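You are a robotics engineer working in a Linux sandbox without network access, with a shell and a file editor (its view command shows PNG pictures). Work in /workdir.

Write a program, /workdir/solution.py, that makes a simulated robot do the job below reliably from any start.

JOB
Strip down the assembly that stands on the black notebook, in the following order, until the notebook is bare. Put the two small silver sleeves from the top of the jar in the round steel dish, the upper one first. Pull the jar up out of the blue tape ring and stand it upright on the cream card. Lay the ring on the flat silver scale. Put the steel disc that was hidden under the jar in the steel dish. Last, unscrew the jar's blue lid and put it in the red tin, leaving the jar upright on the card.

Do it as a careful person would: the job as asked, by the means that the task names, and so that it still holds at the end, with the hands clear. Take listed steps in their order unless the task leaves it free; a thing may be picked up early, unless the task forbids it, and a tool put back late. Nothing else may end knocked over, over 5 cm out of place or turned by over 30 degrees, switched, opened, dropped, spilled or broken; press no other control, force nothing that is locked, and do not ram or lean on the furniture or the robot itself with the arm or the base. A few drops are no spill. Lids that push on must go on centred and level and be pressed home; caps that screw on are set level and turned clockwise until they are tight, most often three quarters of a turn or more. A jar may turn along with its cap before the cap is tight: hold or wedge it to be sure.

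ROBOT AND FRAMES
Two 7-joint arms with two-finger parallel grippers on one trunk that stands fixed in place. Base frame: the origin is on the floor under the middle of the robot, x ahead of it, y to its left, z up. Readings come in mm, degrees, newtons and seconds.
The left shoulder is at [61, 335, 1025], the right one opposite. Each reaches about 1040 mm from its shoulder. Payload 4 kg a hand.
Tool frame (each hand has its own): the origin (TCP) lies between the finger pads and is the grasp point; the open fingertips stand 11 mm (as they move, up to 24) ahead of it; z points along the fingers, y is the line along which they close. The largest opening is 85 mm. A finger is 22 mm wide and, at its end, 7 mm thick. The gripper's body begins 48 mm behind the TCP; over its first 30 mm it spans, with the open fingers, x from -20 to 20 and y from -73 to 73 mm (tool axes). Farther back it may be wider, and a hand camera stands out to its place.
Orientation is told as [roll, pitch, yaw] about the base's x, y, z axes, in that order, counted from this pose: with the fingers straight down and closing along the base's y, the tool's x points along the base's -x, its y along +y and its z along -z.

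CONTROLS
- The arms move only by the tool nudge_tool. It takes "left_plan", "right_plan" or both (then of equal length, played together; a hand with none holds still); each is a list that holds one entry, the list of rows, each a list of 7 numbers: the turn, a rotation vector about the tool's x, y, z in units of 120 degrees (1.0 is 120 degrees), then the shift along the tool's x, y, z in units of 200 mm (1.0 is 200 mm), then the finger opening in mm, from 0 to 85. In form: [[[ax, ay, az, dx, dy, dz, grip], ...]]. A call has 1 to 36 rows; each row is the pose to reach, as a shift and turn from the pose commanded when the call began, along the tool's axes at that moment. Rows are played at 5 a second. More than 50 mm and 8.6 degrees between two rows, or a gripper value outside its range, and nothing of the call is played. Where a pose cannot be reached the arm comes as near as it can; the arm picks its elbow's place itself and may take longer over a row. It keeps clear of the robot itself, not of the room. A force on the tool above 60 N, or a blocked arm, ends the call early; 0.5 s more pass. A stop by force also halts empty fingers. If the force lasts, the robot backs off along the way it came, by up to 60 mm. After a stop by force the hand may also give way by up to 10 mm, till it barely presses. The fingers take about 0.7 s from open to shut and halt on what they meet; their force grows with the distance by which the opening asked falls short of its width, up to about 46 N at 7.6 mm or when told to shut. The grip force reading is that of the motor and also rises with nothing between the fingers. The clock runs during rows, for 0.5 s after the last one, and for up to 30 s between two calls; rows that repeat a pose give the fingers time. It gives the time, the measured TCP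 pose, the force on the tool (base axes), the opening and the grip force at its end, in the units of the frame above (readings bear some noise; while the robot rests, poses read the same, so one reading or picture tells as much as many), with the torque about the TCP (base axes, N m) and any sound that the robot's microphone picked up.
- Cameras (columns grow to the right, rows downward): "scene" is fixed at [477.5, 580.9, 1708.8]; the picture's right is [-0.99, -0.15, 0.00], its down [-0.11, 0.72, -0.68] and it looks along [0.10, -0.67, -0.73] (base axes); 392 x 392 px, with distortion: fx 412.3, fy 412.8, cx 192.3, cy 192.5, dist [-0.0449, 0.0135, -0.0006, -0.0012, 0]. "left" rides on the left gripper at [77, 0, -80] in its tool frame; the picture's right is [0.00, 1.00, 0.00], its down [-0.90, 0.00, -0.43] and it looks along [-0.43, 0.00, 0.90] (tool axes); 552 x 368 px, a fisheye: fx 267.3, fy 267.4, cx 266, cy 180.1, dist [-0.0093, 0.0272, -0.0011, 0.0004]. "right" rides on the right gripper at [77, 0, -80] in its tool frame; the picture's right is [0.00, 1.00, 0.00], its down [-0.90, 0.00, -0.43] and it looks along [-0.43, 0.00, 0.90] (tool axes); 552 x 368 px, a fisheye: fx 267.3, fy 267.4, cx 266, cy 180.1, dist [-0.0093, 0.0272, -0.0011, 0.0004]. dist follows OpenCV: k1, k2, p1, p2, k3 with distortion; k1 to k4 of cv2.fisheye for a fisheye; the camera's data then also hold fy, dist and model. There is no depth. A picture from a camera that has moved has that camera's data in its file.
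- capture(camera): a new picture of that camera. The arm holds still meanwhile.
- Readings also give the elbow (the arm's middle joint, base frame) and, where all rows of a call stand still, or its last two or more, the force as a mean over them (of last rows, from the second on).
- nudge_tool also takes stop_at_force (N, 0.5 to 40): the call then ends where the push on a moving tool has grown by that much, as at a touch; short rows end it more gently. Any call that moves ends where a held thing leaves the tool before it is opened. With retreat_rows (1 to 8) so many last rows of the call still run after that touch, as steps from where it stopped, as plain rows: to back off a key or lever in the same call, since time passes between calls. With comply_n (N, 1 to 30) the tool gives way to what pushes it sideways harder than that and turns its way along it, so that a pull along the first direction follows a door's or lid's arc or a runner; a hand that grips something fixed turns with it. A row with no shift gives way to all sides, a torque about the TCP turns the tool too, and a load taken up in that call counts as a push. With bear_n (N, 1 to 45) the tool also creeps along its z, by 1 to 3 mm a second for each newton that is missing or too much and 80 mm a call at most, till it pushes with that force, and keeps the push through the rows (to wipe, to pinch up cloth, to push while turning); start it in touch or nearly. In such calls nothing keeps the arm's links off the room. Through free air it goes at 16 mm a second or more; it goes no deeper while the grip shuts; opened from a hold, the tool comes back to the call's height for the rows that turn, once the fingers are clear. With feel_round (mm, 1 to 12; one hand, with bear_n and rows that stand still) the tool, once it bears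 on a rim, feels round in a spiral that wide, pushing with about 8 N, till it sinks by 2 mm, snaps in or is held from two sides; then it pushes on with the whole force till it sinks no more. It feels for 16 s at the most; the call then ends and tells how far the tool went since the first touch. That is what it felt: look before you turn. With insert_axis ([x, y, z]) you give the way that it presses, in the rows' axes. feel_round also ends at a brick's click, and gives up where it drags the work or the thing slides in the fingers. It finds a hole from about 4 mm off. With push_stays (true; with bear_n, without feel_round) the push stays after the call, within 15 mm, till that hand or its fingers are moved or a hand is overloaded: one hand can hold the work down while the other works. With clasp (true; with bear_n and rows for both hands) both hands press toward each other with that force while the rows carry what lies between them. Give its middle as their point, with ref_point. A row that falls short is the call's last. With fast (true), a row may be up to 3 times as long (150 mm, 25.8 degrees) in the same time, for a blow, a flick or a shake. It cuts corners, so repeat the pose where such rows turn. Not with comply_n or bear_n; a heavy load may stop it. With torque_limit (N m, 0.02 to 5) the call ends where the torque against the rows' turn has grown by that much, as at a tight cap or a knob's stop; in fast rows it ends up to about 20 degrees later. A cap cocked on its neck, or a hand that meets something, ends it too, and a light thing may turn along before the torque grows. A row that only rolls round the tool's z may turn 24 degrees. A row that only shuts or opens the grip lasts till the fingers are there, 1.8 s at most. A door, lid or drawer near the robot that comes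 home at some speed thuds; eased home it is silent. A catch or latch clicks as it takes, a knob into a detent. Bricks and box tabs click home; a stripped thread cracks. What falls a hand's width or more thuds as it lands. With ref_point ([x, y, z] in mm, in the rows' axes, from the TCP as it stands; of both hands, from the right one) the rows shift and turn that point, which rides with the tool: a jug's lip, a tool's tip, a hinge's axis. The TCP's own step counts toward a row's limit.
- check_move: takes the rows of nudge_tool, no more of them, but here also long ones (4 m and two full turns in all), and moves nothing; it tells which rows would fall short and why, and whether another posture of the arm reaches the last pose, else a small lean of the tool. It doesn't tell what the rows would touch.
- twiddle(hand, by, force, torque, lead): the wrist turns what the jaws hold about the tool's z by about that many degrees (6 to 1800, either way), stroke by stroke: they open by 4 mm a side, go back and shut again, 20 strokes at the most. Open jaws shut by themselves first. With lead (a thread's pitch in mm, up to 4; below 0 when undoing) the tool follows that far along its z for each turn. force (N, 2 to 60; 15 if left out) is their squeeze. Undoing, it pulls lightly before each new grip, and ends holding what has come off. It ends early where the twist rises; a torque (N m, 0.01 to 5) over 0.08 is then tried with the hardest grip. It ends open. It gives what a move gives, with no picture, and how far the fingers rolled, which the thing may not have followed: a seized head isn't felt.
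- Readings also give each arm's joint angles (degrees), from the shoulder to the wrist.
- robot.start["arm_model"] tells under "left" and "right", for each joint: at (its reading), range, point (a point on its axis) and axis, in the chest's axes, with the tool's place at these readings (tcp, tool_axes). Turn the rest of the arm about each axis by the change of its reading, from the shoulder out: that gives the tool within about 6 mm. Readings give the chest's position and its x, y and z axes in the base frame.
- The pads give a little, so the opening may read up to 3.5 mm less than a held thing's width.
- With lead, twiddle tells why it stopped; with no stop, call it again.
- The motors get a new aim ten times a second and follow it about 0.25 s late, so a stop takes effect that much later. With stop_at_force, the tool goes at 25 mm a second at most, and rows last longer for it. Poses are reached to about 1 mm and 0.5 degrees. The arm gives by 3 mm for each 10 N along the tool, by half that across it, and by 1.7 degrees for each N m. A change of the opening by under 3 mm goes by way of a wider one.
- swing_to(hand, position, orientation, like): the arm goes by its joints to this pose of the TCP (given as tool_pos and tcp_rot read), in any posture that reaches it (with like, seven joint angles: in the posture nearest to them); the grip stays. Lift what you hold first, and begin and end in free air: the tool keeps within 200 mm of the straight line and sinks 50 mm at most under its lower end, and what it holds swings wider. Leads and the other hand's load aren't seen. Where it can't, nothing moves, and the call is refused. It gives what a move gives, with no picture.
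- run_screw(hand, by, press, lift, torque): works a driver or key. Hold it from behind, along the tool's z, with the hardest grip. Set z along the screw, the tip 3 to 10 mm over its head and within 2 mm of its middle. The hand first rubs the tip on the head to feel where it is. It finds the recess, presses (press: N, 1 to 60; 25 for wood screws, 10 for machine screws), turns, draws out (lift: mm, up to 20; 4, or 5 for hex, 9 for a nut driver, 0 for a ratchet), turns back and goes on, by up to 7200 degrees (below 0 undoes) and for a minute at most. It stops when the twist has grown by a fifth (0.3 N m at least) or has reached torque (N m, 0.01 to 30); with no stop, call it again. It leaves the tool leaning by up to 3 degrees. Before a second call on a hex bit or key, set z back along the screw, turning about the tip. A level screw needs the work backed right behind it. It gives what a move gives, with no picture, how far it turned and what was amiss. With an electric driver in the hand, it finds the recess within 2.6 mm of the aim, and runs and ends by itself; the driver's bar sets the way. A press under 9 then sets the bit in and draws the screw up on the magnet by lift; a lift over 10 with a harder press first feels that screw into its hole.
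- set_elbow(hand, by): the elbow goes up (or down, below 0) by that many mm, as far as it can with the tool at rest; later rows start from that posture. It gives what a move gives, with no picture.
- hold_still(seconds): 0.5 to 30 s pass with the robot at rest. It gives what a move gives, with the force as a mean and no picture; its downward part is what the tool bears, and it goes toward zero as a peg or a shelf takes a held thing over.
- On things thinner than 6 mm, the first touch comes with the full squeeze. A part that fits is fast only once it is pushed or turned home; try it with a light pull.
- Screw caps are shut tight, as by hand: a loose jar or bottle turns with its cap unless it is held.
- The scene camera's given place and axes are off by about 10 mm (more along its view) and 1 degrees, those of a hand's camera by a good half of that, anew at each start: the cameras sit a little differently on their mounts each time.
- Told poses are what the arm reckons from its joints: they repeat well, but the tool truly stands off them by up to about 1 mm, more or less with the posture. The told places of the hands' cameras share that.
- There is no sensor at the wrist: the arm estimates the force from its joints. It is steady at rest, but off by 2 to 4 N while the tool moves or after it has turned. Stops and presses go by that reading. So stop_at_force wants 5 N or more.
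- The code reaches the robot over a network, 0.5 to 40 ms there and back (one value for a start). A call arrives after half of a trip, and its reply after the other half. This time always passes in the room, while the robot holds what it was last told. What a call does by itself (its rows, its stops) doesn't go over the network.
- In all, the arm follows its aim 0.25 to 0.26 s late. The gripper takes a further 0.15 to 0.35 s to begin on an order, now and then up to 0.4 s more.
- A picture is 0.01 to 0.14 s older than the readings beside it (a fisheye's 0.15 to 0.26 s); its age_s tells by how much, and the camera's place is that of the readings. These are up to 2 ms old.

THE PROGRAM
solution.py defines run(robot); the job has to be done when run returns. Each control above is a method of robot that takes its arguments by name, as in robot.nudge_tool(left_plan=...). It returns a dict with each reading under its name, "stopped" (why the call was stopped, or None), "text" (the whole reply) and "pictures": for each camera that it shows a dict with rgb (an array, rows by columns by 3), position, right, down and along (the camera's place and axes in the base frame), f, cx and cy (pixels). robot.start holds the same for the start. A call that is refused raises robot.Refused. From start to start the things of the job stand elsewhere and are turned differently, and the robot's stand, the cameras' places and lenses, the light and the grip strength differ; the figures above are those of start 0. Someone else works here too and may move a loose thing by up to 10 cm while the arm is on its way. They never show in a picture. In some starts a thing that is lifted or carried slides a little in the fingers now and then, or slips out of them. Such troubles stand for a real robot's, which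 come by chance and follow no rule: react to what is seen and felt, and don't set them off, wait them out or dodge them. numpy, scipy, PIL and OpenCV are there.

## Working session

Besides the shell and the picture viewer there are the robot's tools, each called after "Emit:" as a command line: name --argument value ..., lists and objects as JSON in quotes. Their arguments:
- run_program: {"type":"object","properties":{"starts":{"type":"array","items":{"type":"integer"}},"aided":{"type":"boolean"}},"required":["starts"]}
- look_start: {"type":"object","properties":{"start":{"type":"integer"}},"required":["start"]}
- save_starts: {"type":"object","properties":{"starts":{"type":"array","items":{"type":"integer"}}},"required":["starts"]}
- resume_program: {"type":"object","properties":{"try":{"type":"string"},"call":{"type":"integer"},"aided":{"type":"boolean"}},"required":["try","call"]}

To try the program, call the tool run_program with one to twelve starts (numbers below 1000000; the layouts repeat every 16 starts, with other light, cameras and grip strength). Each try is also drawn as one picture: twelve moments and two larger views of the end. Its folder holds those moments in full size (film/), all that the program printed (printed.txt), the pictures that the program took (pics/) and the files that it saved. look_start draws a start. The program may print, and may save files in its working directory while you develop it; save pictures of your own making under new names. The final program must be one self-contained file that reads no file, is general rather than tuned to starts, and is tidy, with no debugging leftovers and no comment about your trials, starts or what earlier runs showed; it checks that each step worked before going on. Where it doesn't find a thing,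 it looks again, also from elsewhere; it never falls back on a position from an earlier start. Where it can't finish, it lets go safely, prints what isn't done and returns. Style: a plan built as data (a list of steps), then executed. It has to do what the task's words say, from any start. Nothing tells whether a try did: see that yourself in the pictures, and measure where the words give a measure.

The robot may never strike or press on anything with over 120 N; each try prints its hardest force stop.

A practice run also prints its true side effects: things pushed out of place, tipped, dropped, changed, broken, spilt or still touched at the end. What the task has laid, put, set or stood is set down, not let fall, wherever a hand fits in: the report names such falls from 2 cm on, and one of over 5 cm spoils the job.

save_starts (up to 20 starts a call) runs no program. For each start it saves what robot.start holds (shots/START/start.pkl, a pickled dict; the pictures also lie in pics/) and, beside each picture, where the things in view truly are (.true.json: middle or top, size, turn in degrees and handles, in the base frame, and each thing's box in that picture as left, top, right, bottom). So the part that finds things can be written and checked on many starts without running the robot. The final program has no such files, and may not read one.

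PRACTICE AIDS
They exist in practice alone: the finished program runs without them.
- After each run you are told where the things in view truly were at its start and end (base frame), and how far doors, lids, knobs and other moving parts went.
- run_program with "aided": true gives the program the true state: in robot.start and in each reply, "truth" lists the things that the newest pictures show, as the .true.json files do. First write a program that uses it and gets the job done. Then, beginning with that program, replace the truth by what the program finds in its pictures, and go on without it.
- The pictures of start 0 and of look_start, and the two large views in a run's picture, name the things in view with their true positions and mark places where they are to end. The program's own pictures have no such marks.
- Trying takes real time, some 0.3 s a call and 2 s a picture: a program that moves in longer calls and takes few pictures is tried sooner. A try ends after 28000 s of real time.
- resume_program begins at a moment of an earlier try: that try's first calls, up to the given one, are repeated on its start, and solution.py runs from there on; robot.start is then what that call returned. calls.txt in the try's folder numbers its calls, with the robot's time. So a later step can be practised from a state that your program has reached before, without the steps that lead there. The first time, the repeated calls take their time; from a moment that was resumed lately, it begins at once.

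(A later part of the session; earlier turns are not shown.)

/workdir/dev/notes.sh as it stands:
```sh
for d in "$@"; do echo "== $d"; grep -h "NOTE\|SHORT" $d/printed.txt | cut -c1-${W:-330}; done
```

Emit:
run_program --starts '[16,21]' --aided true

```text
start 16: the program ran to its end; ended at 228 s after 149 calls; force stops 0; side effects: none; picture: runs/009_start16/film.png
truly, at the start (base frame, mm): aluminium spacer middle [670.0, -6.0, 1046.0], turned -90.0 degrees; steel dish middle [661.0, 210.0, 918.0], turned 131.0 degrees; aluminium spacer middle [670.0, -6.0, 1026.0], turned -90.0 degrees; sample jar middle [670.0, -6.0, 969.0], turned -90.0 degrees; route card middle [526.0, -213.0, 900.0], turned 92.0 degrees; masking tape middle [670.0, -6.0, 925.0], turned -90.0 degrees; parts scale pan top [688.0, -366.0, 918.0], turned -90.0 degrees; steel disc middle [670.0, -6.0, 919.0], turned -90.0 degrees; reject tin middle [668.0, -197.0, 918.0], turned 101.0 degrees; jar lid middle [670.0, -6.0, 1009.0], turned -90.0 degrees; notebook middle [670.0, -6.0, 906.0], turned -90.0 degrees
truly, at the end (base frame, mm): aluminium spacer middle [633.0, 204.0, 914.0], turned -41.0 degrees; steel dish middle [658.0, 211.0, 918.0], turned 131.0 degrees; aluminium spacer middle [639.0, 228.0, 914.0], turned -50.0 degrees; sample jar middle [526.0, -213.0, 944.0], turned -103.0 degrees; route card middle [526.0, -213.0, 900.0], turned 92.0 degrees; masking tape middle [687.0, -366.0, 930.0], turned -122.0 degrees; parts scale pan top [688.0, -366.0, 918.0], turned -90.0 degrees; steel disc middle [668.0, 209.0, 910.0], turned -72.0 degrees; reject tin middle [668.0, -197.0, 918.0], turned 101.0 degrees; parts scale middle [670.0, -366.0,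 909.0], turned -90.0 degrees; parts scale tare button middle [584.0, -421.0, 919.0], slid to -0.0 (shut 0.0, open 2.0); jar lid middle [668.0, -197.0, 911.0], turned -138.0 degrees; vee block middle [790.0, 494.0, 914.0], turned -90.0 degrees; notebook middle [670.0, -6.0, 906.0], turned -90.0 degrees; orange switch cable middle [913.0, -554.0, 1069.0]; aluminium tag middle [775.0, 594.0, 901.0], turned -93.0 degrees
truly, parts that move: parts scale tare button slides from 0 (shut) to 2 (open) mm: -0 at the start, -0 to -0 on the way, -0 at the end
, [658.0, 211.0, 918.0], 0), ('sample jar', [526.0, -213.0, 944.0], 0), ('masking tape', [687.0, -366.0, 930.0], 0), ('steel disc', [668.0, 209.0, 910.0], 0), ('jar lid', [517.0, -225.0, 1017.0], 0)]
t212.7 left [ 520.  330. 1130.] h0 t35 -> [521.7, 328.7, 1128.8] F[-0.4, -2.6, 3.2] w85.3 q[-57, -3, -52, 103, -7, 44, 8] e[37, 309, 1445]  
t214.9 right [ 624.1 -207.  1031.3] h13 t12 -> [624.1, -206.4, 1030.8] F[0.7, -2.1, -1.2] w53.6 q[18, 29, 10, 73, -6, 67, 5] e[255, -272, 1393]  
  look place lid [([633.0, 204.0, 914.0], 0), ([639.0, 228.0, 914.0], 0)] [('steel dish', [658.0, 211.0, 918.0], 0), ('sample jar', [526.0, -213.0, 944.0], 0), ('masking tape', [687.0, -366.0, 930.0], 0), ('steel disc', [668.0, 209.0, 910.0], 0), ('jar lid', [625.0, -207.0, 1012.0], 0)]
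t216.1 right [ 668.  -197.   974.3] h13 t12 -> [668.3, -196.4, 974.2] F[0.2, -1.2, -1.8] w53.6 q[17, 37, 9, 68, -7, 63, 6] e[306, -261, 1359]  
t219.4 right [ 668.  -197.   946.3] h13 t12 -> [668.2, -197.1, 946.2] F[0.1, 1.7, 3.4] w53.6 q[17, 38, 9, 71, -7, 59, 6] e[313, -259, 1353]  
NOTE lid dz 0.0
t220.9 right [ 668.  -197.   946.3] h13 t12 -> [668.2, -197.2, 946.5] F[-0.2, 0.8, 2.0] w57.2 q[17, 38, 9, 71, -7, 59, 5] e[313, -258, 1353]  
t223.6 right [ 624.1 -207.  1031.3] h13 t12 -> [623.7, -206.2, 1031.0] F[1.4, -0.3, -0.5] w57.6 q[18, 29, 10, 72, -6, 68, 4] e[257, -273, 1392]  
  look check lid [([633.0, 204.0, 914.0], 0), ([639.0, 228.0, 914.0], 0)] [('steel dish', [658.0, 211.0, 918.0], 0), ('sample jar', [526.0, -213.0, 944.0], 0), ('masking tape', [687.0, -366.0, 930.0], 0), ('steel disc', [668.0, 209.0, 910.0], 0), ('jar lid', [668.0, -197.0, 911.0], 0)]
t225.6 right [ 600. -300. 1150.] h0 t27 -> [599.7, -300.6, 1150.4] F[-0.1, 2.3, 0.3] w57.6 q[15, 12, 14, 81, -2, 61, -1] e[144, -313, 1437]  
  look end [([633.0, 204.0, 914.0], 0), ([639.0, 228.0, 914.0], 0)] [('steel dish', [658.0, 211.0, 918.0], 0), ('sample jar', [526.0, -213.0, 944.0], 0), ('masking tape', [687.0, -366.0, 930.0], 0), ('steel disc', [668.0, 209.0, 910.0], 0), ('jar lid', [668.0, -197.0, 911.0], 0)]
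t227.6 left [ 600.  300. 1150.] h0 t27 -> [600.7, 300.5, 1149.7] F[-0.8, -2.5, 2.5] w85.3 q[-33, 19, -53, 79, 24, 64, -21] e[164, 407, 1425]  
  look end [([633.0, 204.0, 914.0], 0), ([639.0, 228.0, 914.0], 0)] [('steel dish', [658.0, 211.0, 918.0], 0), ('sample jar', [526.0, -213.0, 944.0], 0), ('masking tape', [687.0, -366.0, 930.0], 0), ('steel disc', [668.0, 209.0, 910.0], 0), ('jar lid', [668.0, -197.0, 911.0], 0)]

start 21: the program ran to its end; ended at 54 s after 39 calls; force stops 0; side effects: none; picture: runs/009_start21/film.png
truly, at the start (base frame, mm): aluminium spacer middle [670.0, 175.0, 1046.0], turned -90.0 degrees; steel dish middle [813.0, 540.0, 918.0], turned 148.0 degrees; aluminium spacer middle [670.0, 175.0, 1026.0], turned -90.0 degrees; sample jar middle [670.0, 175.0, 969.0], turned -90.0 degrees; route card middle [542.0, 4.0, 900.0], turned 108.0 degrees; masking tape middle [670.0, 175.0, 925.0], turned -90.0 degrees; parts scale pan top [688.0, -185.0, 918.0], turned -90.0 degrees; steel disc middle [670.0, 175.0, 919.0], turned -90.0 degrees; reject tin middle [723.0, -5.0, 918.0], turned 5.0 degrees; jar lid middle [670.0, 175.0, 1009.0], turned -90.0 degrees; parts scale tare button middle [584.0, -240.0, 919.0], slid to -0.0 (shut 0.0, open 2.0); parts scale middle [670.0, -185.0, 909.0], turned -90.0 degrees; notebook middle [670.0, 175.0, 906.0], turned -90.0 degrees
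truly, at the end (base frame, mm): aluminium spacer middle [813.0, 539.0, 914.0], turned -33.0 degrees; steel dish middle [813.0, 540.0, 918.0], turned 148.0 degrees; aluminium spacer middle [670.0, 175.0, 1026.0], turned -90.0 degrees; sample jar middle [670.0, 175.0, 969.0], turned -90.0 degrees; route card middle [542.0, 4.0, 900.0], turned 108.0 degrees; masking tape middle [670.0, 175.0, 925.0], turned -90.0 degrees; parts scale pan top [688.0, -185.0, 918.0], turned -90.0 degrees; steel disc middle [670.0, 175.0, 919.0], turned -90.0 degrees; reject tin middle [723.0, -5.0, 918.0], turned 5.0 degrees; vee block middle [790.0, 675.0, 914.0], turned -90.0 degrees; sample stand middle [900.0, 675.0, 912.0], turned -90.0 degrees; aluminium tag middle [830.0, 775.0, 901.0], turned -89.0 degrees; parts scale tare button middle [584.0, -240.0, 919.0], slid to -0.0 (shut 0.0, open 2.0); aluminium tag middle [775.0, 775.0, 901.0], turned -93.0 degrees; aluminium tag middle [885.0, 775.0, 901.0], turned -85.0 degrees; parts scale middle [670.0, -185.0, 909.0], turned -90.0 degrees
truly, parts that move: parts scale tare button slides from 0 (shut) to 2 (open) mm: -0 at the start, -0 to -0 on the way, -0 at the end
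26.0], 0)] [('steel dish', [813.0, 540.0, 918.0], 0), ('sample jar', [670.0, 175.0, 969.0], 0), ('masking tape', [670.0, 175.0, 925.0], 0), ('steel disc', [670.0, 175.0, 919.0], 0), ('jar lid', [670.0, 175.0, 1009.0], 0)]
t41.0 left [806.7 534.2 971.3] h42 t21 -> [806.3, 534.0, 972.7] F[-2.4, -0.4, 0.7] w21.7 q[-4, 60, 34, 27, -21, 77, -24] e[427, 364, 1229]  
t42.7 left [806.7 534.2 942.3] h42 t21 -> [806.6, 533.7, 941.9] F[-0.3, 0.8, 1.9] w21.7 q[-3, 61, 34, 32, -21, 72, -23] e[428, 356, 1227]  
t45.4 left [806.7 534.2 927.3] h42 t21 -> [806.6, 534.5, 933.0] F[0.1, -1.4, 1.4] w21.7 q[-2, 61, 36, 35, -23, 70, -22] e[429, 350, 1226] touch 
NOTE setdown dz -0.3
t46.9 left [806.6 534.5 933. ] h42 t21 -> [806.6, 534.4, 932.9] F[0.5, -1.5, -0.1] w28.1 q[-2, 61, 36, 34, -23, 70, -22] e[430, 350, 1225]  
t48.2 left [806.7 534.2 957.3] h42 t21 -> [806.6, 533.6, 957.8] F[0.2, -1.3, -1.3] w28.1 q[-3, 61, 36, 30, -22, 75, -23] e[428, 356, 1227]  
t49.6 left [806.7 534.2 957.3] h42 t21 -> [806.4, 533.7, 956.6] F[-0.2, -1.0, 1.2] w0.0 q[-3, 60, 36, 31, -23, 74, -23] e[427, 356, 1229]  
t51.2 left [826.1 551.9 963.8] h42 t21 -> [819.6, 549.1, 965.5] F[-46.4, -11.6, -9.0] w0.0 q[-10, 69, 35, 7, -24, 87, -26] e[446, 405, 1174] SHORT NOTE ['stops so far: 1', 'stopped in row 3 (left hand): the arm was blocked (hand on something outside); the commanded pose is now the measured one']
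NOTE FAIL Trouble('the left hand did not get through: stopped in row 3 (left hand): the arm was blocked (hand on something outside); the commanded pose is now the measured one')
NOTE after scene [('aluminium spacer', [813.0, 539.0, 914.0], 0), ('steel dish', [813.0, 540.0, 918.0], 0), ('aluminium spacer', [670.0, 175.0, 1026.0], 0), ('sample jar', [670.0, 175.0, 969.0], 0), ('masking tape', [670.0, 175.0, 925.0], 0), ('steel disc', [670.0, 175.0, 919.0], 0), ('jar lid', [670.0, 175.0, 1009.0], 0)]
NOTE after left [('aluminium spacer', [813.0, 539.0, 914.0], 0), ('steel dish', [813.0, 540.0, 918.0], 0), ('aluminium spacer', [670.0, 175.0, 1026.0], 0), ('sample jar', [670.0, 175.0, 969.0], 0), ('masking tape', [670.0, 175.0, 925.0], 0), ('steel disc', [670.0, 175.0, 919.0], 0), ('jar lid', [670.0, 175.0, 1009.0], 0)]
NOTE after right [('aluminium spacer', [813.0, 539.0, 914.0], 0), ('steel dish', [813.0, 540.0, 918.0], 0), ('aluminium spacer', [670.0, 175.0, 1026.0], 0), ('sample jar', [670.0, 175.0, 969.0], 0), ('masking tape', [670.0, 175.0, 925.0], 0), ('steel disc', [670.0, 175.0, 919.0], 0)]
```

```bash
cd /workdir/runs; bash ../dev/notes.sh 009_*
```

```text
== 009_start16
NOTE setdown dz -0.1
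NOTE setdown dz -0.1
NOTE setdown dz 1.6
NOTE setdown dz 1.0
NOTE setdown dz -0.3
NOTE strokes 12 47 137 tin tilt 12
NOTE jar down [-0.5  0.2  0.9]
NOTE lid dz 0.0
== 009_start21
NOTE setdown dz -0.3
t51.2 left [826.1 551.9 963.8] h42 t21 -> [819.6, 549.1, 965.5] F[-46.4, -11.6, -9.0] w0.0 q[-10, 69, 35, 7, -24, 87, -26] e[446, 405, 1174] SHORT NOTE ['stops so far: 1', 'stopped in row 3 (left hand): the arm was blocked (hand on something outside); the commanded pose is now the measured one']
NOTE FAIL Trouble('the left hand did not get through: stopped in row 3 (left hand): the arm was blocked (hand on something outside); the commanded pose is now the measured one')
NOTE after scene [('aluminium spacer', [813.0, 539.0, 914.0], 0), ('steel dish', [813.0, 540.0, 918.0], 0), ('aluminium spacer', [670.0, 175.0, 1026.0], 0), ('sample jar', [670.0, 175.0, 969.0], 0), ('masking tape', [670.0, 175.0, 925.0], 0), ('steel disc', [670.0, 175.0, 919.0], 0), ('jar lid', [670.0, 175.0, 1009.0], 0)]
NOTE after left [('aluminium spacer', [813.0, 539.0, 914.0], 0), ('steel dish', [813.0, 540.0, 918.0], 0), ('aluminium spacer', [670.0, 175.0, 1026.0], 0), ('sample jar', [670.0, 175.0, 969.0], 0), ('masking tape', [670.0, 175.0, 925.0], 0), ('steel disc', [670.0, 175.0, 919.0], 0), ('jar lid', [670.0, 175.0, 1009.0], 0)]
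NOTE after right [('aluminium spacer', [813.0, 539.0, 914.0], 0), ('steel dish', [813.0, 540.0, 918.0], 0), ('aluminium spacer', [670.0, 175.0, 1026.0], 0), ('sample jar', [670.0, 175.0, 969.0], 0), ('masking tape', [670.0, 175.0, 925.0], 0), ('steel disc', [670.0, 175.0, 919.0], 0)]
```

```bash
cd /workdir && ls -la . dev runs | head -100 && cat dev/motion.py
```

```text
.:
total 5164
drwxr-xr-x  8 agent agent    4096 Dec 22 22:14 .
drwxr-xr-x 22 root  root     4096 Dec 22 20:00 ..
drwxr-xr-x  2 agent agent    4096 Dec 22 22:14 __pycache__
drwxr-xr-x  2 agent agent    4096 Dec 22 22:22 dev
-rw-r--r--  1 agent agent 1367175 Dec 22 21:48 m1.png
-rw-r--r--  1 agent agent 3863742 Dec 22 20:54 m_scene.png
drwxr-xr-x  2 agent agent    4096 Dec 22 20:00 pics
drwxr-xr-x 12 agent agent    4096 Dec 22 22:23 runs
drwxr-xr-x 18 agent agent    4096 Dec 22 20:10 shots
-rw-r--r--  1 agent agent   13768 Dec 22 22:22 solution.py
drwxr-xr-x  3 agent agent    4096 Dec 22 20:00 start0
-rw-r--r--  1 agent agent     614 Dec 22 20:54 summ.py

dev:
total 72
drwxr-xr-x 2 agent agent 4096 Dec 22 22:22 .
drwxr-xr-x 8 agent agent 4096 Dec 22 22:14 ..
-rw-r--r-- 1 agent agent 8543 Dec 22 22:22 aided1.py
-rw-r--r-- 1 agent agent 3155 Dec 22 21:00 base.py
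-rw-r--r-- 1 agent agent  837 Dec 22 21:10 camlib.py
-rw-r--r-- 1 agent agent 1430 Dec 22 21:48 clear.py
-rw-r--r-- 1 agent agent 1267 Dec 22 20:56 e1.py
-rw-r--r-- 1 agent agent 3715 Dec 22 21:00 e2.py
-rw-r--r-- 1 agent agent 1188 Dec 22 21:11 e3.py
-rw-r--r-- 1 agent agent  739 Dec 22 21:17 e4.py
-rw-r--r-- 1 agent agent 1328 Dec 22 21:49 e5.py
-rw-r--r-- 1 agent agent 1560 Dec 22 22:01 e6.py
-rw-r--r-- 1 agent agent  644 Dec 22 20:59 mont.py
-rw-r--r-- 1 agent agent 5225 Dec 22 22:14 motion.py
-rw-r--r-- 1 agent agent   95 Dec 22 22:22 notes.sh

runs:
total 48
drwxr-xr-x 12 agent agent 4096 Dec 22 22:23 .
drwxr-xr-x  8 agent agent 4096 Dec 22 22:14 ..
drwxr-xr-x  4 agent agent 4096 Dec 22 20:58 002_start0
drwxr-xr-x  4 agent agent 4096 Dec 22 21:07 003_start0
drwxr-xr-x  4 agent agent 4096 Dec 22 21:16 004_start0
drwxr-xr-x  4 agent agent 4096 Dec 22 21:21 005_start0
drwxr-xr-x  4 agent agent 4096 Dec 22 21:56 006_start0
drwxr-xr-x  4 agent agent 4096 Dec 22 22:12 007_start0
drwxr-xr-x  4 agent agent 4096 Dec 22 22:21 008_start16
drwxr-xr-x  4 agent agent 4096 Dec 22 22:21 008_start21
drwxr-xr-x  4 agent agent 4096 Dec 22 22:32 009_start16
drwxr-xr-x  4 agent agent 4096 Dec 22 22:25 009_start21
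import numpy as np
import cv2
from scipy.spatial.transform import Rotation

BENCH = 900.0
UP = np.array([0.0, 0.0, 1.0])


class Trouble(Exception):
    """A step cannot go on as planned."""


class Dropped(Trouble):
    """The held thing has left the fingers."""


def way(heading):
    a = np.radians(heading)
    return np.array([np.cos(a), np.sin(a), 0.0])


def bearing(v):
    return float(np.degrees(np.arctan2(v[1], v[0])))


def at(xy, z):
    return np.array([xy[0], xy[1], z], float)


def gap(a, b):
    return float(np.hypot(a[0] - b[0], a[1] - b[1]))


def attitude(heading, tilt):
    a, t = way(heading), np.radians(tilt)
    x, z = a * np.cos(t) + UP * np.sin(t), a * np.sin(t) - UP * np.cos(t)
    return np.column_stack([x, np.cross(z, x), z])


def tip_lead(opening):
    return 11 + 0.94 * (np.sqrt(57.15 ** 2 - (opening / 2 - 5) ** 2) - 43.1)


class Pose:
    def __init__(self, p, heading, tilt):
        self.p, self.heading, self.tilt = np.array(p, float), float(heading), float(tilt)
        self.axes = attitude(heading, tilt)

    def __add__(self, shift):
        return Pose(self.p + shift, self.heading, self.tilt)

    def at_height(self, z):
        return Pose(at(self.p, z), self.heading, self.tilt)

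    def toward(self, other, s):
        return Pose(self.p + s * (other.p - self.p), self.heading + s * (other.heading - self.heading),
                    self.tilt + s * (other.tilt - self.tilt))


def pinch(point, heading, tilt, width, ahead=0.0):
    axes = attitude(heading, tilt)
    return Pose(point - axes[:, 2] * tip_lead(width) - axes[:, 0] * ahead, heading, tilt)


class Hand:
    def __init__(self, robot, side):
        self.robot, self.side, self.reply = robot, side, robot.start
        model = robot.start["arm_model"][side]
        joints = np.array(model["point"])
        self.shoulder = np.array(robot.start["chest position"]) + joints[1]
        self.upper, self.fore = np.linalg.norm(joints[3] - joints[1]), np.linalg.norm(joints[5] - joints[3])
        self.length = np.linalg.norm(model["tcp"] - joints[5])
        self.sign = 1 if side == "left" else -1
        self.opening = 85.0
        self.aim = self.measured()
        self.pose = Pose(self.aim[0], bearing(self.aim[1][:, 0]) % 360 - (360 if side == "left" else 0), 0)
        self.holding = False

    def read(self, name):
        return self.reply[f"{self.side}_{name}"]

    def measured(self):
        turn = Rotation.from_euler("xyz", self.read("tcp_rot"), degrees=True).as_matrix()
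        return np.array(self.read("tool_pos"), float), turn @ np.diag([-1.0, 1.0, -1.0])

    def radial(self, p):
        return bearing(at(p, 0) - self.shoulder)

    def reaches(self, pose):
        v = pose.p - self.length * pose.axes[:, 2] - self.shoulder
        d = np.linalg.norm(v)
        if not 270 < d < self.upper + self.fore - 12:
            return False
        dip = np.arcsin(v[2] / d) - np.arccos((d * d + self.fore ** 2 - self.upper ** 2) / (2 * d * self.fore))
        forearm = way(bearing(v)) * np.cos(dip) + UP * np.sin(dip)
        return forearm @ pose.axes[:, 2] > np.cos(np.radians(110))

    def play(self, poses, **options):
        p0, axes0 = self.aim
        rows = [[*(Rotation.from_matrix(axes0.T @ q.axes).as_rotvec(degrees=True) / 120).tolist(),
                 *(axes0.T @ (q.p - p0) / 200).tolist(), float(self.opening)] for q in poses]
        self.reply = self.robot.nudge_tool(**{self.side + "_plan": [rows]}, **options)
        p, axes = self.measured()
        last = poses[-1]
        off = Rotation.from_matrix(last.axes.T @ axes).as_rotvec()
        arrived = not self.reply["stopped"] and np.linalg.norm(p - last.p) < 6 and np.linalg.norm(off) < 0.06
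        if arrived:
            self.aim = last.p + 0.25 * (p - last.p), last.axes @ Rotation.from_rotvec(0.25 * off).as_matrix()
            self.pose = last
        else:
            near = min([self.pose, *poses], key=lambda q: np.linalg.norm(q.p - p) + 100 * np.linalg.norm(q.axes - axes))
            self.aim, self.pose = (p, axes), Pose(p, near.heading, near.tilt)
        trace(self, last, arrived, options)
        if self.holding and self.read("grip_width") < self.holding - 6:
            self.holding = False
            raise Dropped("it slipped out of the fingers")
        return arrived

    def go(self, *stops, step=35.0, turn=7.5, opening=None, **options):
        if opening is not None:
            self.opening = opening
        poses, start = [], self.pose
        for stop in stops:
            swing = np.hypot(stop.heading - start.heading, stop.tilt - start.tilt)
            n = max(1, int(np.ceil(max(np.linalg.norm(stop.p - start.p) / step, swing / turn))))
            poses += [start.toward(stop, k / n) for k in range(1, n + 1)]
            start = stop
        return all(self.play(poses[i:i + 36], **options) for i in range(0, len(poses), 36))

    def move(self, *stops, **options):
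        if not self.go(*stops, **options):
            raise Trouble(f"the {self.side} hand did not get through: {self.reply['stopped']}")

    def fingers(self, opening):
        self.opening, self.holding = opening, False
        self.play([self.pose] * 2)
        return self.read("grip_width")
```

```bash
cd /workdir && cat dev/aided1.py && cat dev/camlib.py && cat dev/notes.sh && cat dev/mont.py
```

```text
import pickle
def trace(h,last,arrived,options):
    L=h.reply; s=h.side
    ex=[l for l in L['text'].split('\n') if not l.startswith(('left_','right_','chest','time_s')) and 'allow a turn' not in l and 'as much as was asked' not in l]
    print(f"t{L['time_s']:.1f} {s} {np.round(last.p,1)} h{last.heading:.0f} t{last.tilt:.0f} -> {L[s+'_tool_pos']} F{L[s+'_wrist_force']} w{L[s+'_grip_width']} q{np.round(L[s+'_joint angles']).astype(int).tolist()} e{np.round(L[s+'_elbow']).astype(int).tolist()}",'' if arrived else ('touch' if L['stopped'] and not ex else 'SHORT'),'NOTE '+str(ex) if ex else '')
NAMES={'jar':'sample jar','dish':'steel dish','tin':'reject tin','card':'route card','ring':'masking tape','disc':'steel disc','lid':'jar lid','pan':'parts scale pan'}
class W:
    def __init__(s,robot):
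        s.r=robot; s.T={}; s.log=[]; s.upd(robot.start)
    def upd(s,r):
        sp=[]
        for t in r['truth']:
            n=t['name']; c=np.array(t.get('centre',t.get('top')),float)
            if n=='parts scale': n='parts scale pan'; c=c+[18,0,9]
            if n=='aluminium spacer': sp.append((c.tolist(),t['tilt'])); continue
            if n in s.T and n in('steel dish','reject tin','route card','parts scale pan','notebook') and np.linalg.norm(s.T[n]-c)>8: print('NOTE MOVED',n,s.T[n],c)
            s.T[n]=c
        s.sp=sp
    def look(s,h,tag):
        r=s.r.capture(camera=h.side); s.upd(r); p,a=h.measured()
        s.log.append(dict(tag=tag,side=h.side,pic=r['pictures'][h.side],truth=r['truth'],tcp=p,axes=a,width=h.read('grip_width'),known=dict(s.T)))
        print('  look',tag,s.sp,[(t['name'],t['centre'],t['tilt']) for t in r['truth'] if t['name'] in('sample jar','jar lid','masking tape','steel disc','steel dish')])
    def __getitem__(s,k): return s.T[NAMES[k]]
def tilt_for(h,pts,lo=5):
    for t in range(lo,46):
        if all(h.reaches(Pose(p,h.radial(p)+d,t)) for p,d in pts): return t
    return 45
def grab(h,w):
    g=h.fingers(0)
    if abs(g-w)>4: raise Trouble(f'grip {g}')
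    h.holding=g
def setdown(h,pose):
    if h.go(pose+UP*9,step=6,stop_at_force=7): h.go(pose+UP*-6,step=1.5,stop_at_force=5)
    print('NOTE setdown dz',(h.pose.p-pose.p)[2].round(1))
def home(h): return Pose([600,h.sign*300,1150],0,27)
def job(robot,w):
    L,R=Hand(robot,'left'),Hand(robot,'right')
    for h in(L,R):
        h.move(Pose([430,h.sign*300,1180],-h.sign*90,0),home(h)); w.look(h,'home')
    for h in(R,L):
        A=w['jar']; rad=h.radial(A)
        for d,t,back,z in((-50,30,60,1130),(0,35,130,1120),(50,30,60,1130),(0,22,30,1110)):
            p=Pose(at(A,z)-way(rad+d)*back,rad+d,t)
            while not h.reaches(p): p=p+way(rad)*-10
            h.move(p); w.look(h,'calib')
        if h is R: h.move(home(h))
    h=L
    for top,side in((1056,1),(1036,-1)):
        A,D=w['jar'],w['dish']
        t=tilt_for(h,[(at(A,top+25),0),(at(D,975),28)],10)
        g=pinch(at(A,top-13),h.radial(A),t,22)
        hov=g+(UP*45+way(g.heading)*-25)
        h.move(h.pose.at_height(max(h.pose.p[2],hov.p[2])) if h.reaches(h.pose.at_height(hov.p[2])) else Pose(at(h.pose.p-way(h.pose.heading)*60,hov.p[2]),h.pose.heading,max(t,25)),hov,opening=50); w.look(h,'pick sleeve')
        h.move(g+UP*20,g,step=10); grab(h,22); h.move(g+UP*15,step=8)
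        for k in range(3):
            D=w['dish']; hd=h.radial(D)+27; q=pinch(at(D,911),hd,t,22)
            hov=q+(UP*55+way(hd)*-20)
            if k==0:
                mid=h.pose+ (at(D,0)-at(A,0))/gap(A,D)*100
                h.move(mid,hov)
            else: h.move(hov)
            w.look(h,'place sleeve')
            if gap(w['dish'],D)<4: break
        h.move(q+UP*38); setdown(h,q); h.fingers(28)
        h.move(q+UP*24,step=8); h.fingers(0); hd=h.radial(D)+27*side
        lean=6.5*np.tan(np.radians(t))
        N=lambda r: pinch(at(D+way(hd)*(r+lean),917.5),hd,t,0,-11)
        h.move(N(13.5)+UP*20,step=10); h.move(N(13.5),step=4,stop_at_force=6); h.move(N(-16.3),step=3); h.move(N(-10),N(-10)+UP*25,q+(UP*60+way(hd)*-30),step=15); h.fingers(50); w.look(h,'check sleeve')
    h.move(Pose([540,330,1100],0,27)); 
    h=R; A,C=w['jar'],w['card']
    t=tilt_for(h,[(at(A,1010),0),(at(C,1010),0)],12)
    g=pinch(at(A,964),h.radial(A),t,64,-3)
    h.move(g+(UP*85+way(g.heading)*-25),opening=85); w.look(h,'pick jar')
    h.move(g+UP*55,g,step=12); grab(h,64); h.move(g+UP*27,step=6); w.look(h,'lifted jar')
    for k in range(3):
        C=w['card']; q=pinch(at(C,939),h.radial(C),t,64,-3); h.move(q+UP*52,step=25); w.look(h,'place jar')
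        if gap(w['card'],C)<4: break
    setdown(h,q); h.fingers(85); h.move(q+UP*55,q+(UP*90+way(q.heading)*-25),step=20); w.look(h,'check jar')
    A,S=w['ring'],w['pan']; t=tilt_for(h,[(at(A,1045),0),(at(S,1045),0)],10)
    hd=h.radial(A); g=pinch(at(A+way(hd+90)*47,920),hd,t,19)
    h.move(g+(UP*95+way(hd)*-25),opening=34); w.look(h,'pick ring')
    h.move(g+UP*30,step=20); h.move(g,step=8,stop_at_force=8); grab(h,19); h.move(g+UP*95,step=15)
    for k in range(3):
        S=w['pan']; hd=h.radial(S); q=pinch(at(S+way(hd+90)*47,925),hd,t,19); h.move(q+UP*90); w.look(h,'place ring')
        if gap(w['pan'],S)<4: break
    h.move(q+UP*25); setdown(h,q); h.fingers(34); h.move(q+UP*30,q+(UP*95+way(hd)*-25),step=20); w.look(h,'check ring')
    h.move(Pose([540,-330,1130],0,27))
    h=L; A,D=w['disc'],w['dish']; t=tilt_for(h,[(at(A,975),0),(at(D+way(h.radial(D))*10,975),0)],10); ah=5-0.1*t
    g=pinch(at(A,914.3+(11+ah)*np.sin(np.radians(t))),h.radial(A),t,44,ah)
    h.move(g+(UP*80+way(g.heading)*-25),opening=62); w.look(h,'pick disc')
    h.move(g+UP*25,step=20); h.move(g,step=5); grab(h,44); h.move(g+UP*40,step=12)
    for k in range(3):
        D=w['dish']; hd=h.radial(D); q=pinch(at(D+way(hd)*10,905.3+(11+ah)*np.sin(np.radians(t))),hd,t,44,ah); hov=q+(UP*55+way(hd)*-25); h.move(hov); w.look(h,'place disc')
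        if gap(w['dish'],D)<4: break
    h.move(q+UP*38); setdown(h,q); h.fingers(47.5); h.move(q+UP*35,hov,step=10); w.look(h,'check disc')
    # lid
    J=w['jar']; hh=max(-88,L.radial(J)-40); 
    g=pinch(at(J+way(hh)*8,944),hh,72,64)
    pre=g+g.axes[:,2]*-75
    h.move(h.pose+UP*60 if h.reaches(h.pose+UP*60) else h.pose+(UP*60+way(h.pose.heading)*-50),pre+UP*70,pre,opening=85); w.look(h,'hold jar')
    h.move(g,step=6,stop_at_force=8); grab(h,63)
    h=R; Tn=w['tin']; tt=tilt_for(h,[(at(Tn,975),0)],12)
    best=None
    for t in(12,18,24,30,36):
        ok=[d for d in range(-45,46,5) if h.reaches(pinch(at(J,1005),hh+180+d,t,54))]
        if ok and (best is None or len(ok)>len(best[1])+1): best=t,ok
    t,ok=best; a,b=hh+180+ok[0],hh+180+ok[-1]; print('NOTE strokes',t,a,b,'tin tilt',tt)
    P=lambda hd,dz=0,t=t,z=981: pinch(at(J,z+dz),hd,t,54)
    h.move(P(a)+(UP*110+way(a)*-60),opening=66); h.move(P(a)+(UP*45+way(a)*-20)); w.look(h,'pick lid')
    h.move(P(a,18),P(a),step=5,stop_at_force=8); done=0
    while done<300:
        grab(h,54); h.move(*[P(x,(done+x-a)/120) for x in np.linspace(a,b,13)[1:]]); done+=b-a; h.fingers(64)
        h.move(*[P(x,done/120) for x in np.linspace(b,a,13)[1:]])
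    F=lambda hd,dz=0: pinch(at(J,986.5+dz),hd,tt,54,-3)
    h.move(F(a)); grab(h,54); h.move(*[F(a+x) for x in(5,10,15,20,25)])
    if not h.go(F(a+25,14),step=2,stop_at_force=6): raise Trouble('lid fast')
    h.move(h.pose+(UP*15+way(a)*-15),step=8); w.look(h,'lifted lid'); w.look(L,'open jar')
    L.go(L.pose+UP*-6,step=1,stop_at_force=5); print('NOTE jar down',(L.pose.p-g.p).round(1)); L.fingers(85); L.move(L.pose+g.axes[:,2]*-80,step=12); w.look(L,'open jar'); L.move(L.pose+UP*90,Pose([520,330,1130],0,35))
    for k in range(3):
        Tn=w['tin']; hd=h.radial(Tn); q=pinch(at(Tn+way(hd)*0.1*tt,926),hd,tt,54,-3); hov=q+(UP*(85 if k==0 else 50)+way(hd)*-45); h.move(hov); w.look(h,'place lid')
        if gap(w['tin'],Tn)<4: break
    h.move(q+UP*28); h.go(q,step=2,stop_at_force=5); print('NOTE lid dz',(h.pose.p-q.p)[2].round(1)); h.fingers(57.5); h.move(q+UP*25,hov,step=10); w.look(h,'check lid')
    h.move(hov+(UP*50+way(hd)*-60),home(h)); w.look(h,'end'); L.move(home(L)); w.look(L,'end')
def run(robot):
    w=W(robot)
    try: job(robot,w)
    except (Trouble,robot.Refused) as e:
        print('NOTE FAIL',repr(e)); 
        robot.hold_still(seconds=2)
        for c in('scene','left','right'):
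            r=robot.capture(camera=c); print('NOTE after',c,[(t['name'],t['centre'],t['tilt']) for t in r['truth'] if t['name'] in('aluminium spacer','sample jar','jar lid','masking tape','steel disc','steel dish')])
    pickle.dump(w.log,open('log.pkl','wb'))
import numpy as np, cv2, json
def loadpic(f):
    d=json.load(open(f[:-4]+'.json')); d={k:(np.array(v) if isinstance(v,list) else v) for k,v in d.items()}
    d['rgb']=cv2.imread(f)[:,:,::-1].copy(); return d
def proj(c,P):
    Q=(np.asarray(P,float)-c['position'])@np.array([c['right'],c['down'],c['along']]).T
    x,y,z=Q[...,0],Q[...,1],Q[...,2]; k=c['dist']
    if c['model']=='fisheye':
        r=np.hypot(x,y)+1e-9; t=np.arctan2(r,z); td=t*(1+k[0]*t**2+k[1]*t**4+k[2]*t**6+k[3]*t**8); a,b=x/r*td,y/r*td
    else:
        x,y=x/z,y/z; r2=x*x+y*y; g=1+k[0]*r2+k[1]*r2**2+k[4]*r2**3
        a=x*g+2*k[2]*x*y+k[3]*(r2+2*x*x); b=y*g+k[2]*(r2+2*y*y)+2*k[3]*x*y
    return np.stack([c['f']*a+c['cx'],c['fy']*b+c['cy']],-1)
def warp(c,P):
    uv=proj(c,P).astype(np.float32); return cv2.remap(c['rgb'],uv[...,0],uv[...,1],cv2.INTER_CUBIC)
for d in "$@"; do echo "== $d"; grep -h "NOTE\|SHORT" $d/printed.txt | cut -c1-${W:-330}; done
import sys,cv2,numpy as np
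out=sys.argv[1]; cols=int(sys.argv[2]); sc=float(sys.argv[3]); fs=sys.argv[4:]
ims=[cv2.imread(f) for f in fs]
H=max(i.shape[0] for i in ims); W=max(i.shape[1] for i in ims)
T=[]
for f,i in zip(fs,ims):
    c=np.zeros((H,W,3),np.uint8); c[:i.shape[0],:i.shape[1]]=i
    c=cv2.resize(c,None,fx=sc,fy=sc,interpolation=cv2.INTER_AREA if sc<1 else cv2.INTER_CUBIC)
    p=f.split('/'); cv2.putText(c,(p[-3][:14]+' ' if len(p)>2 else '')+p[-1][:-4],(3,12),0,0.42,(0,255,255),1); T.append(c)
while len(T)%cols: T.append(np.zeros_like(T[0]))
cv2.imwrite(out,np.vstack([np.hstack(T[i:i+cols]) for i in range(0,len(T),cols)]))
```

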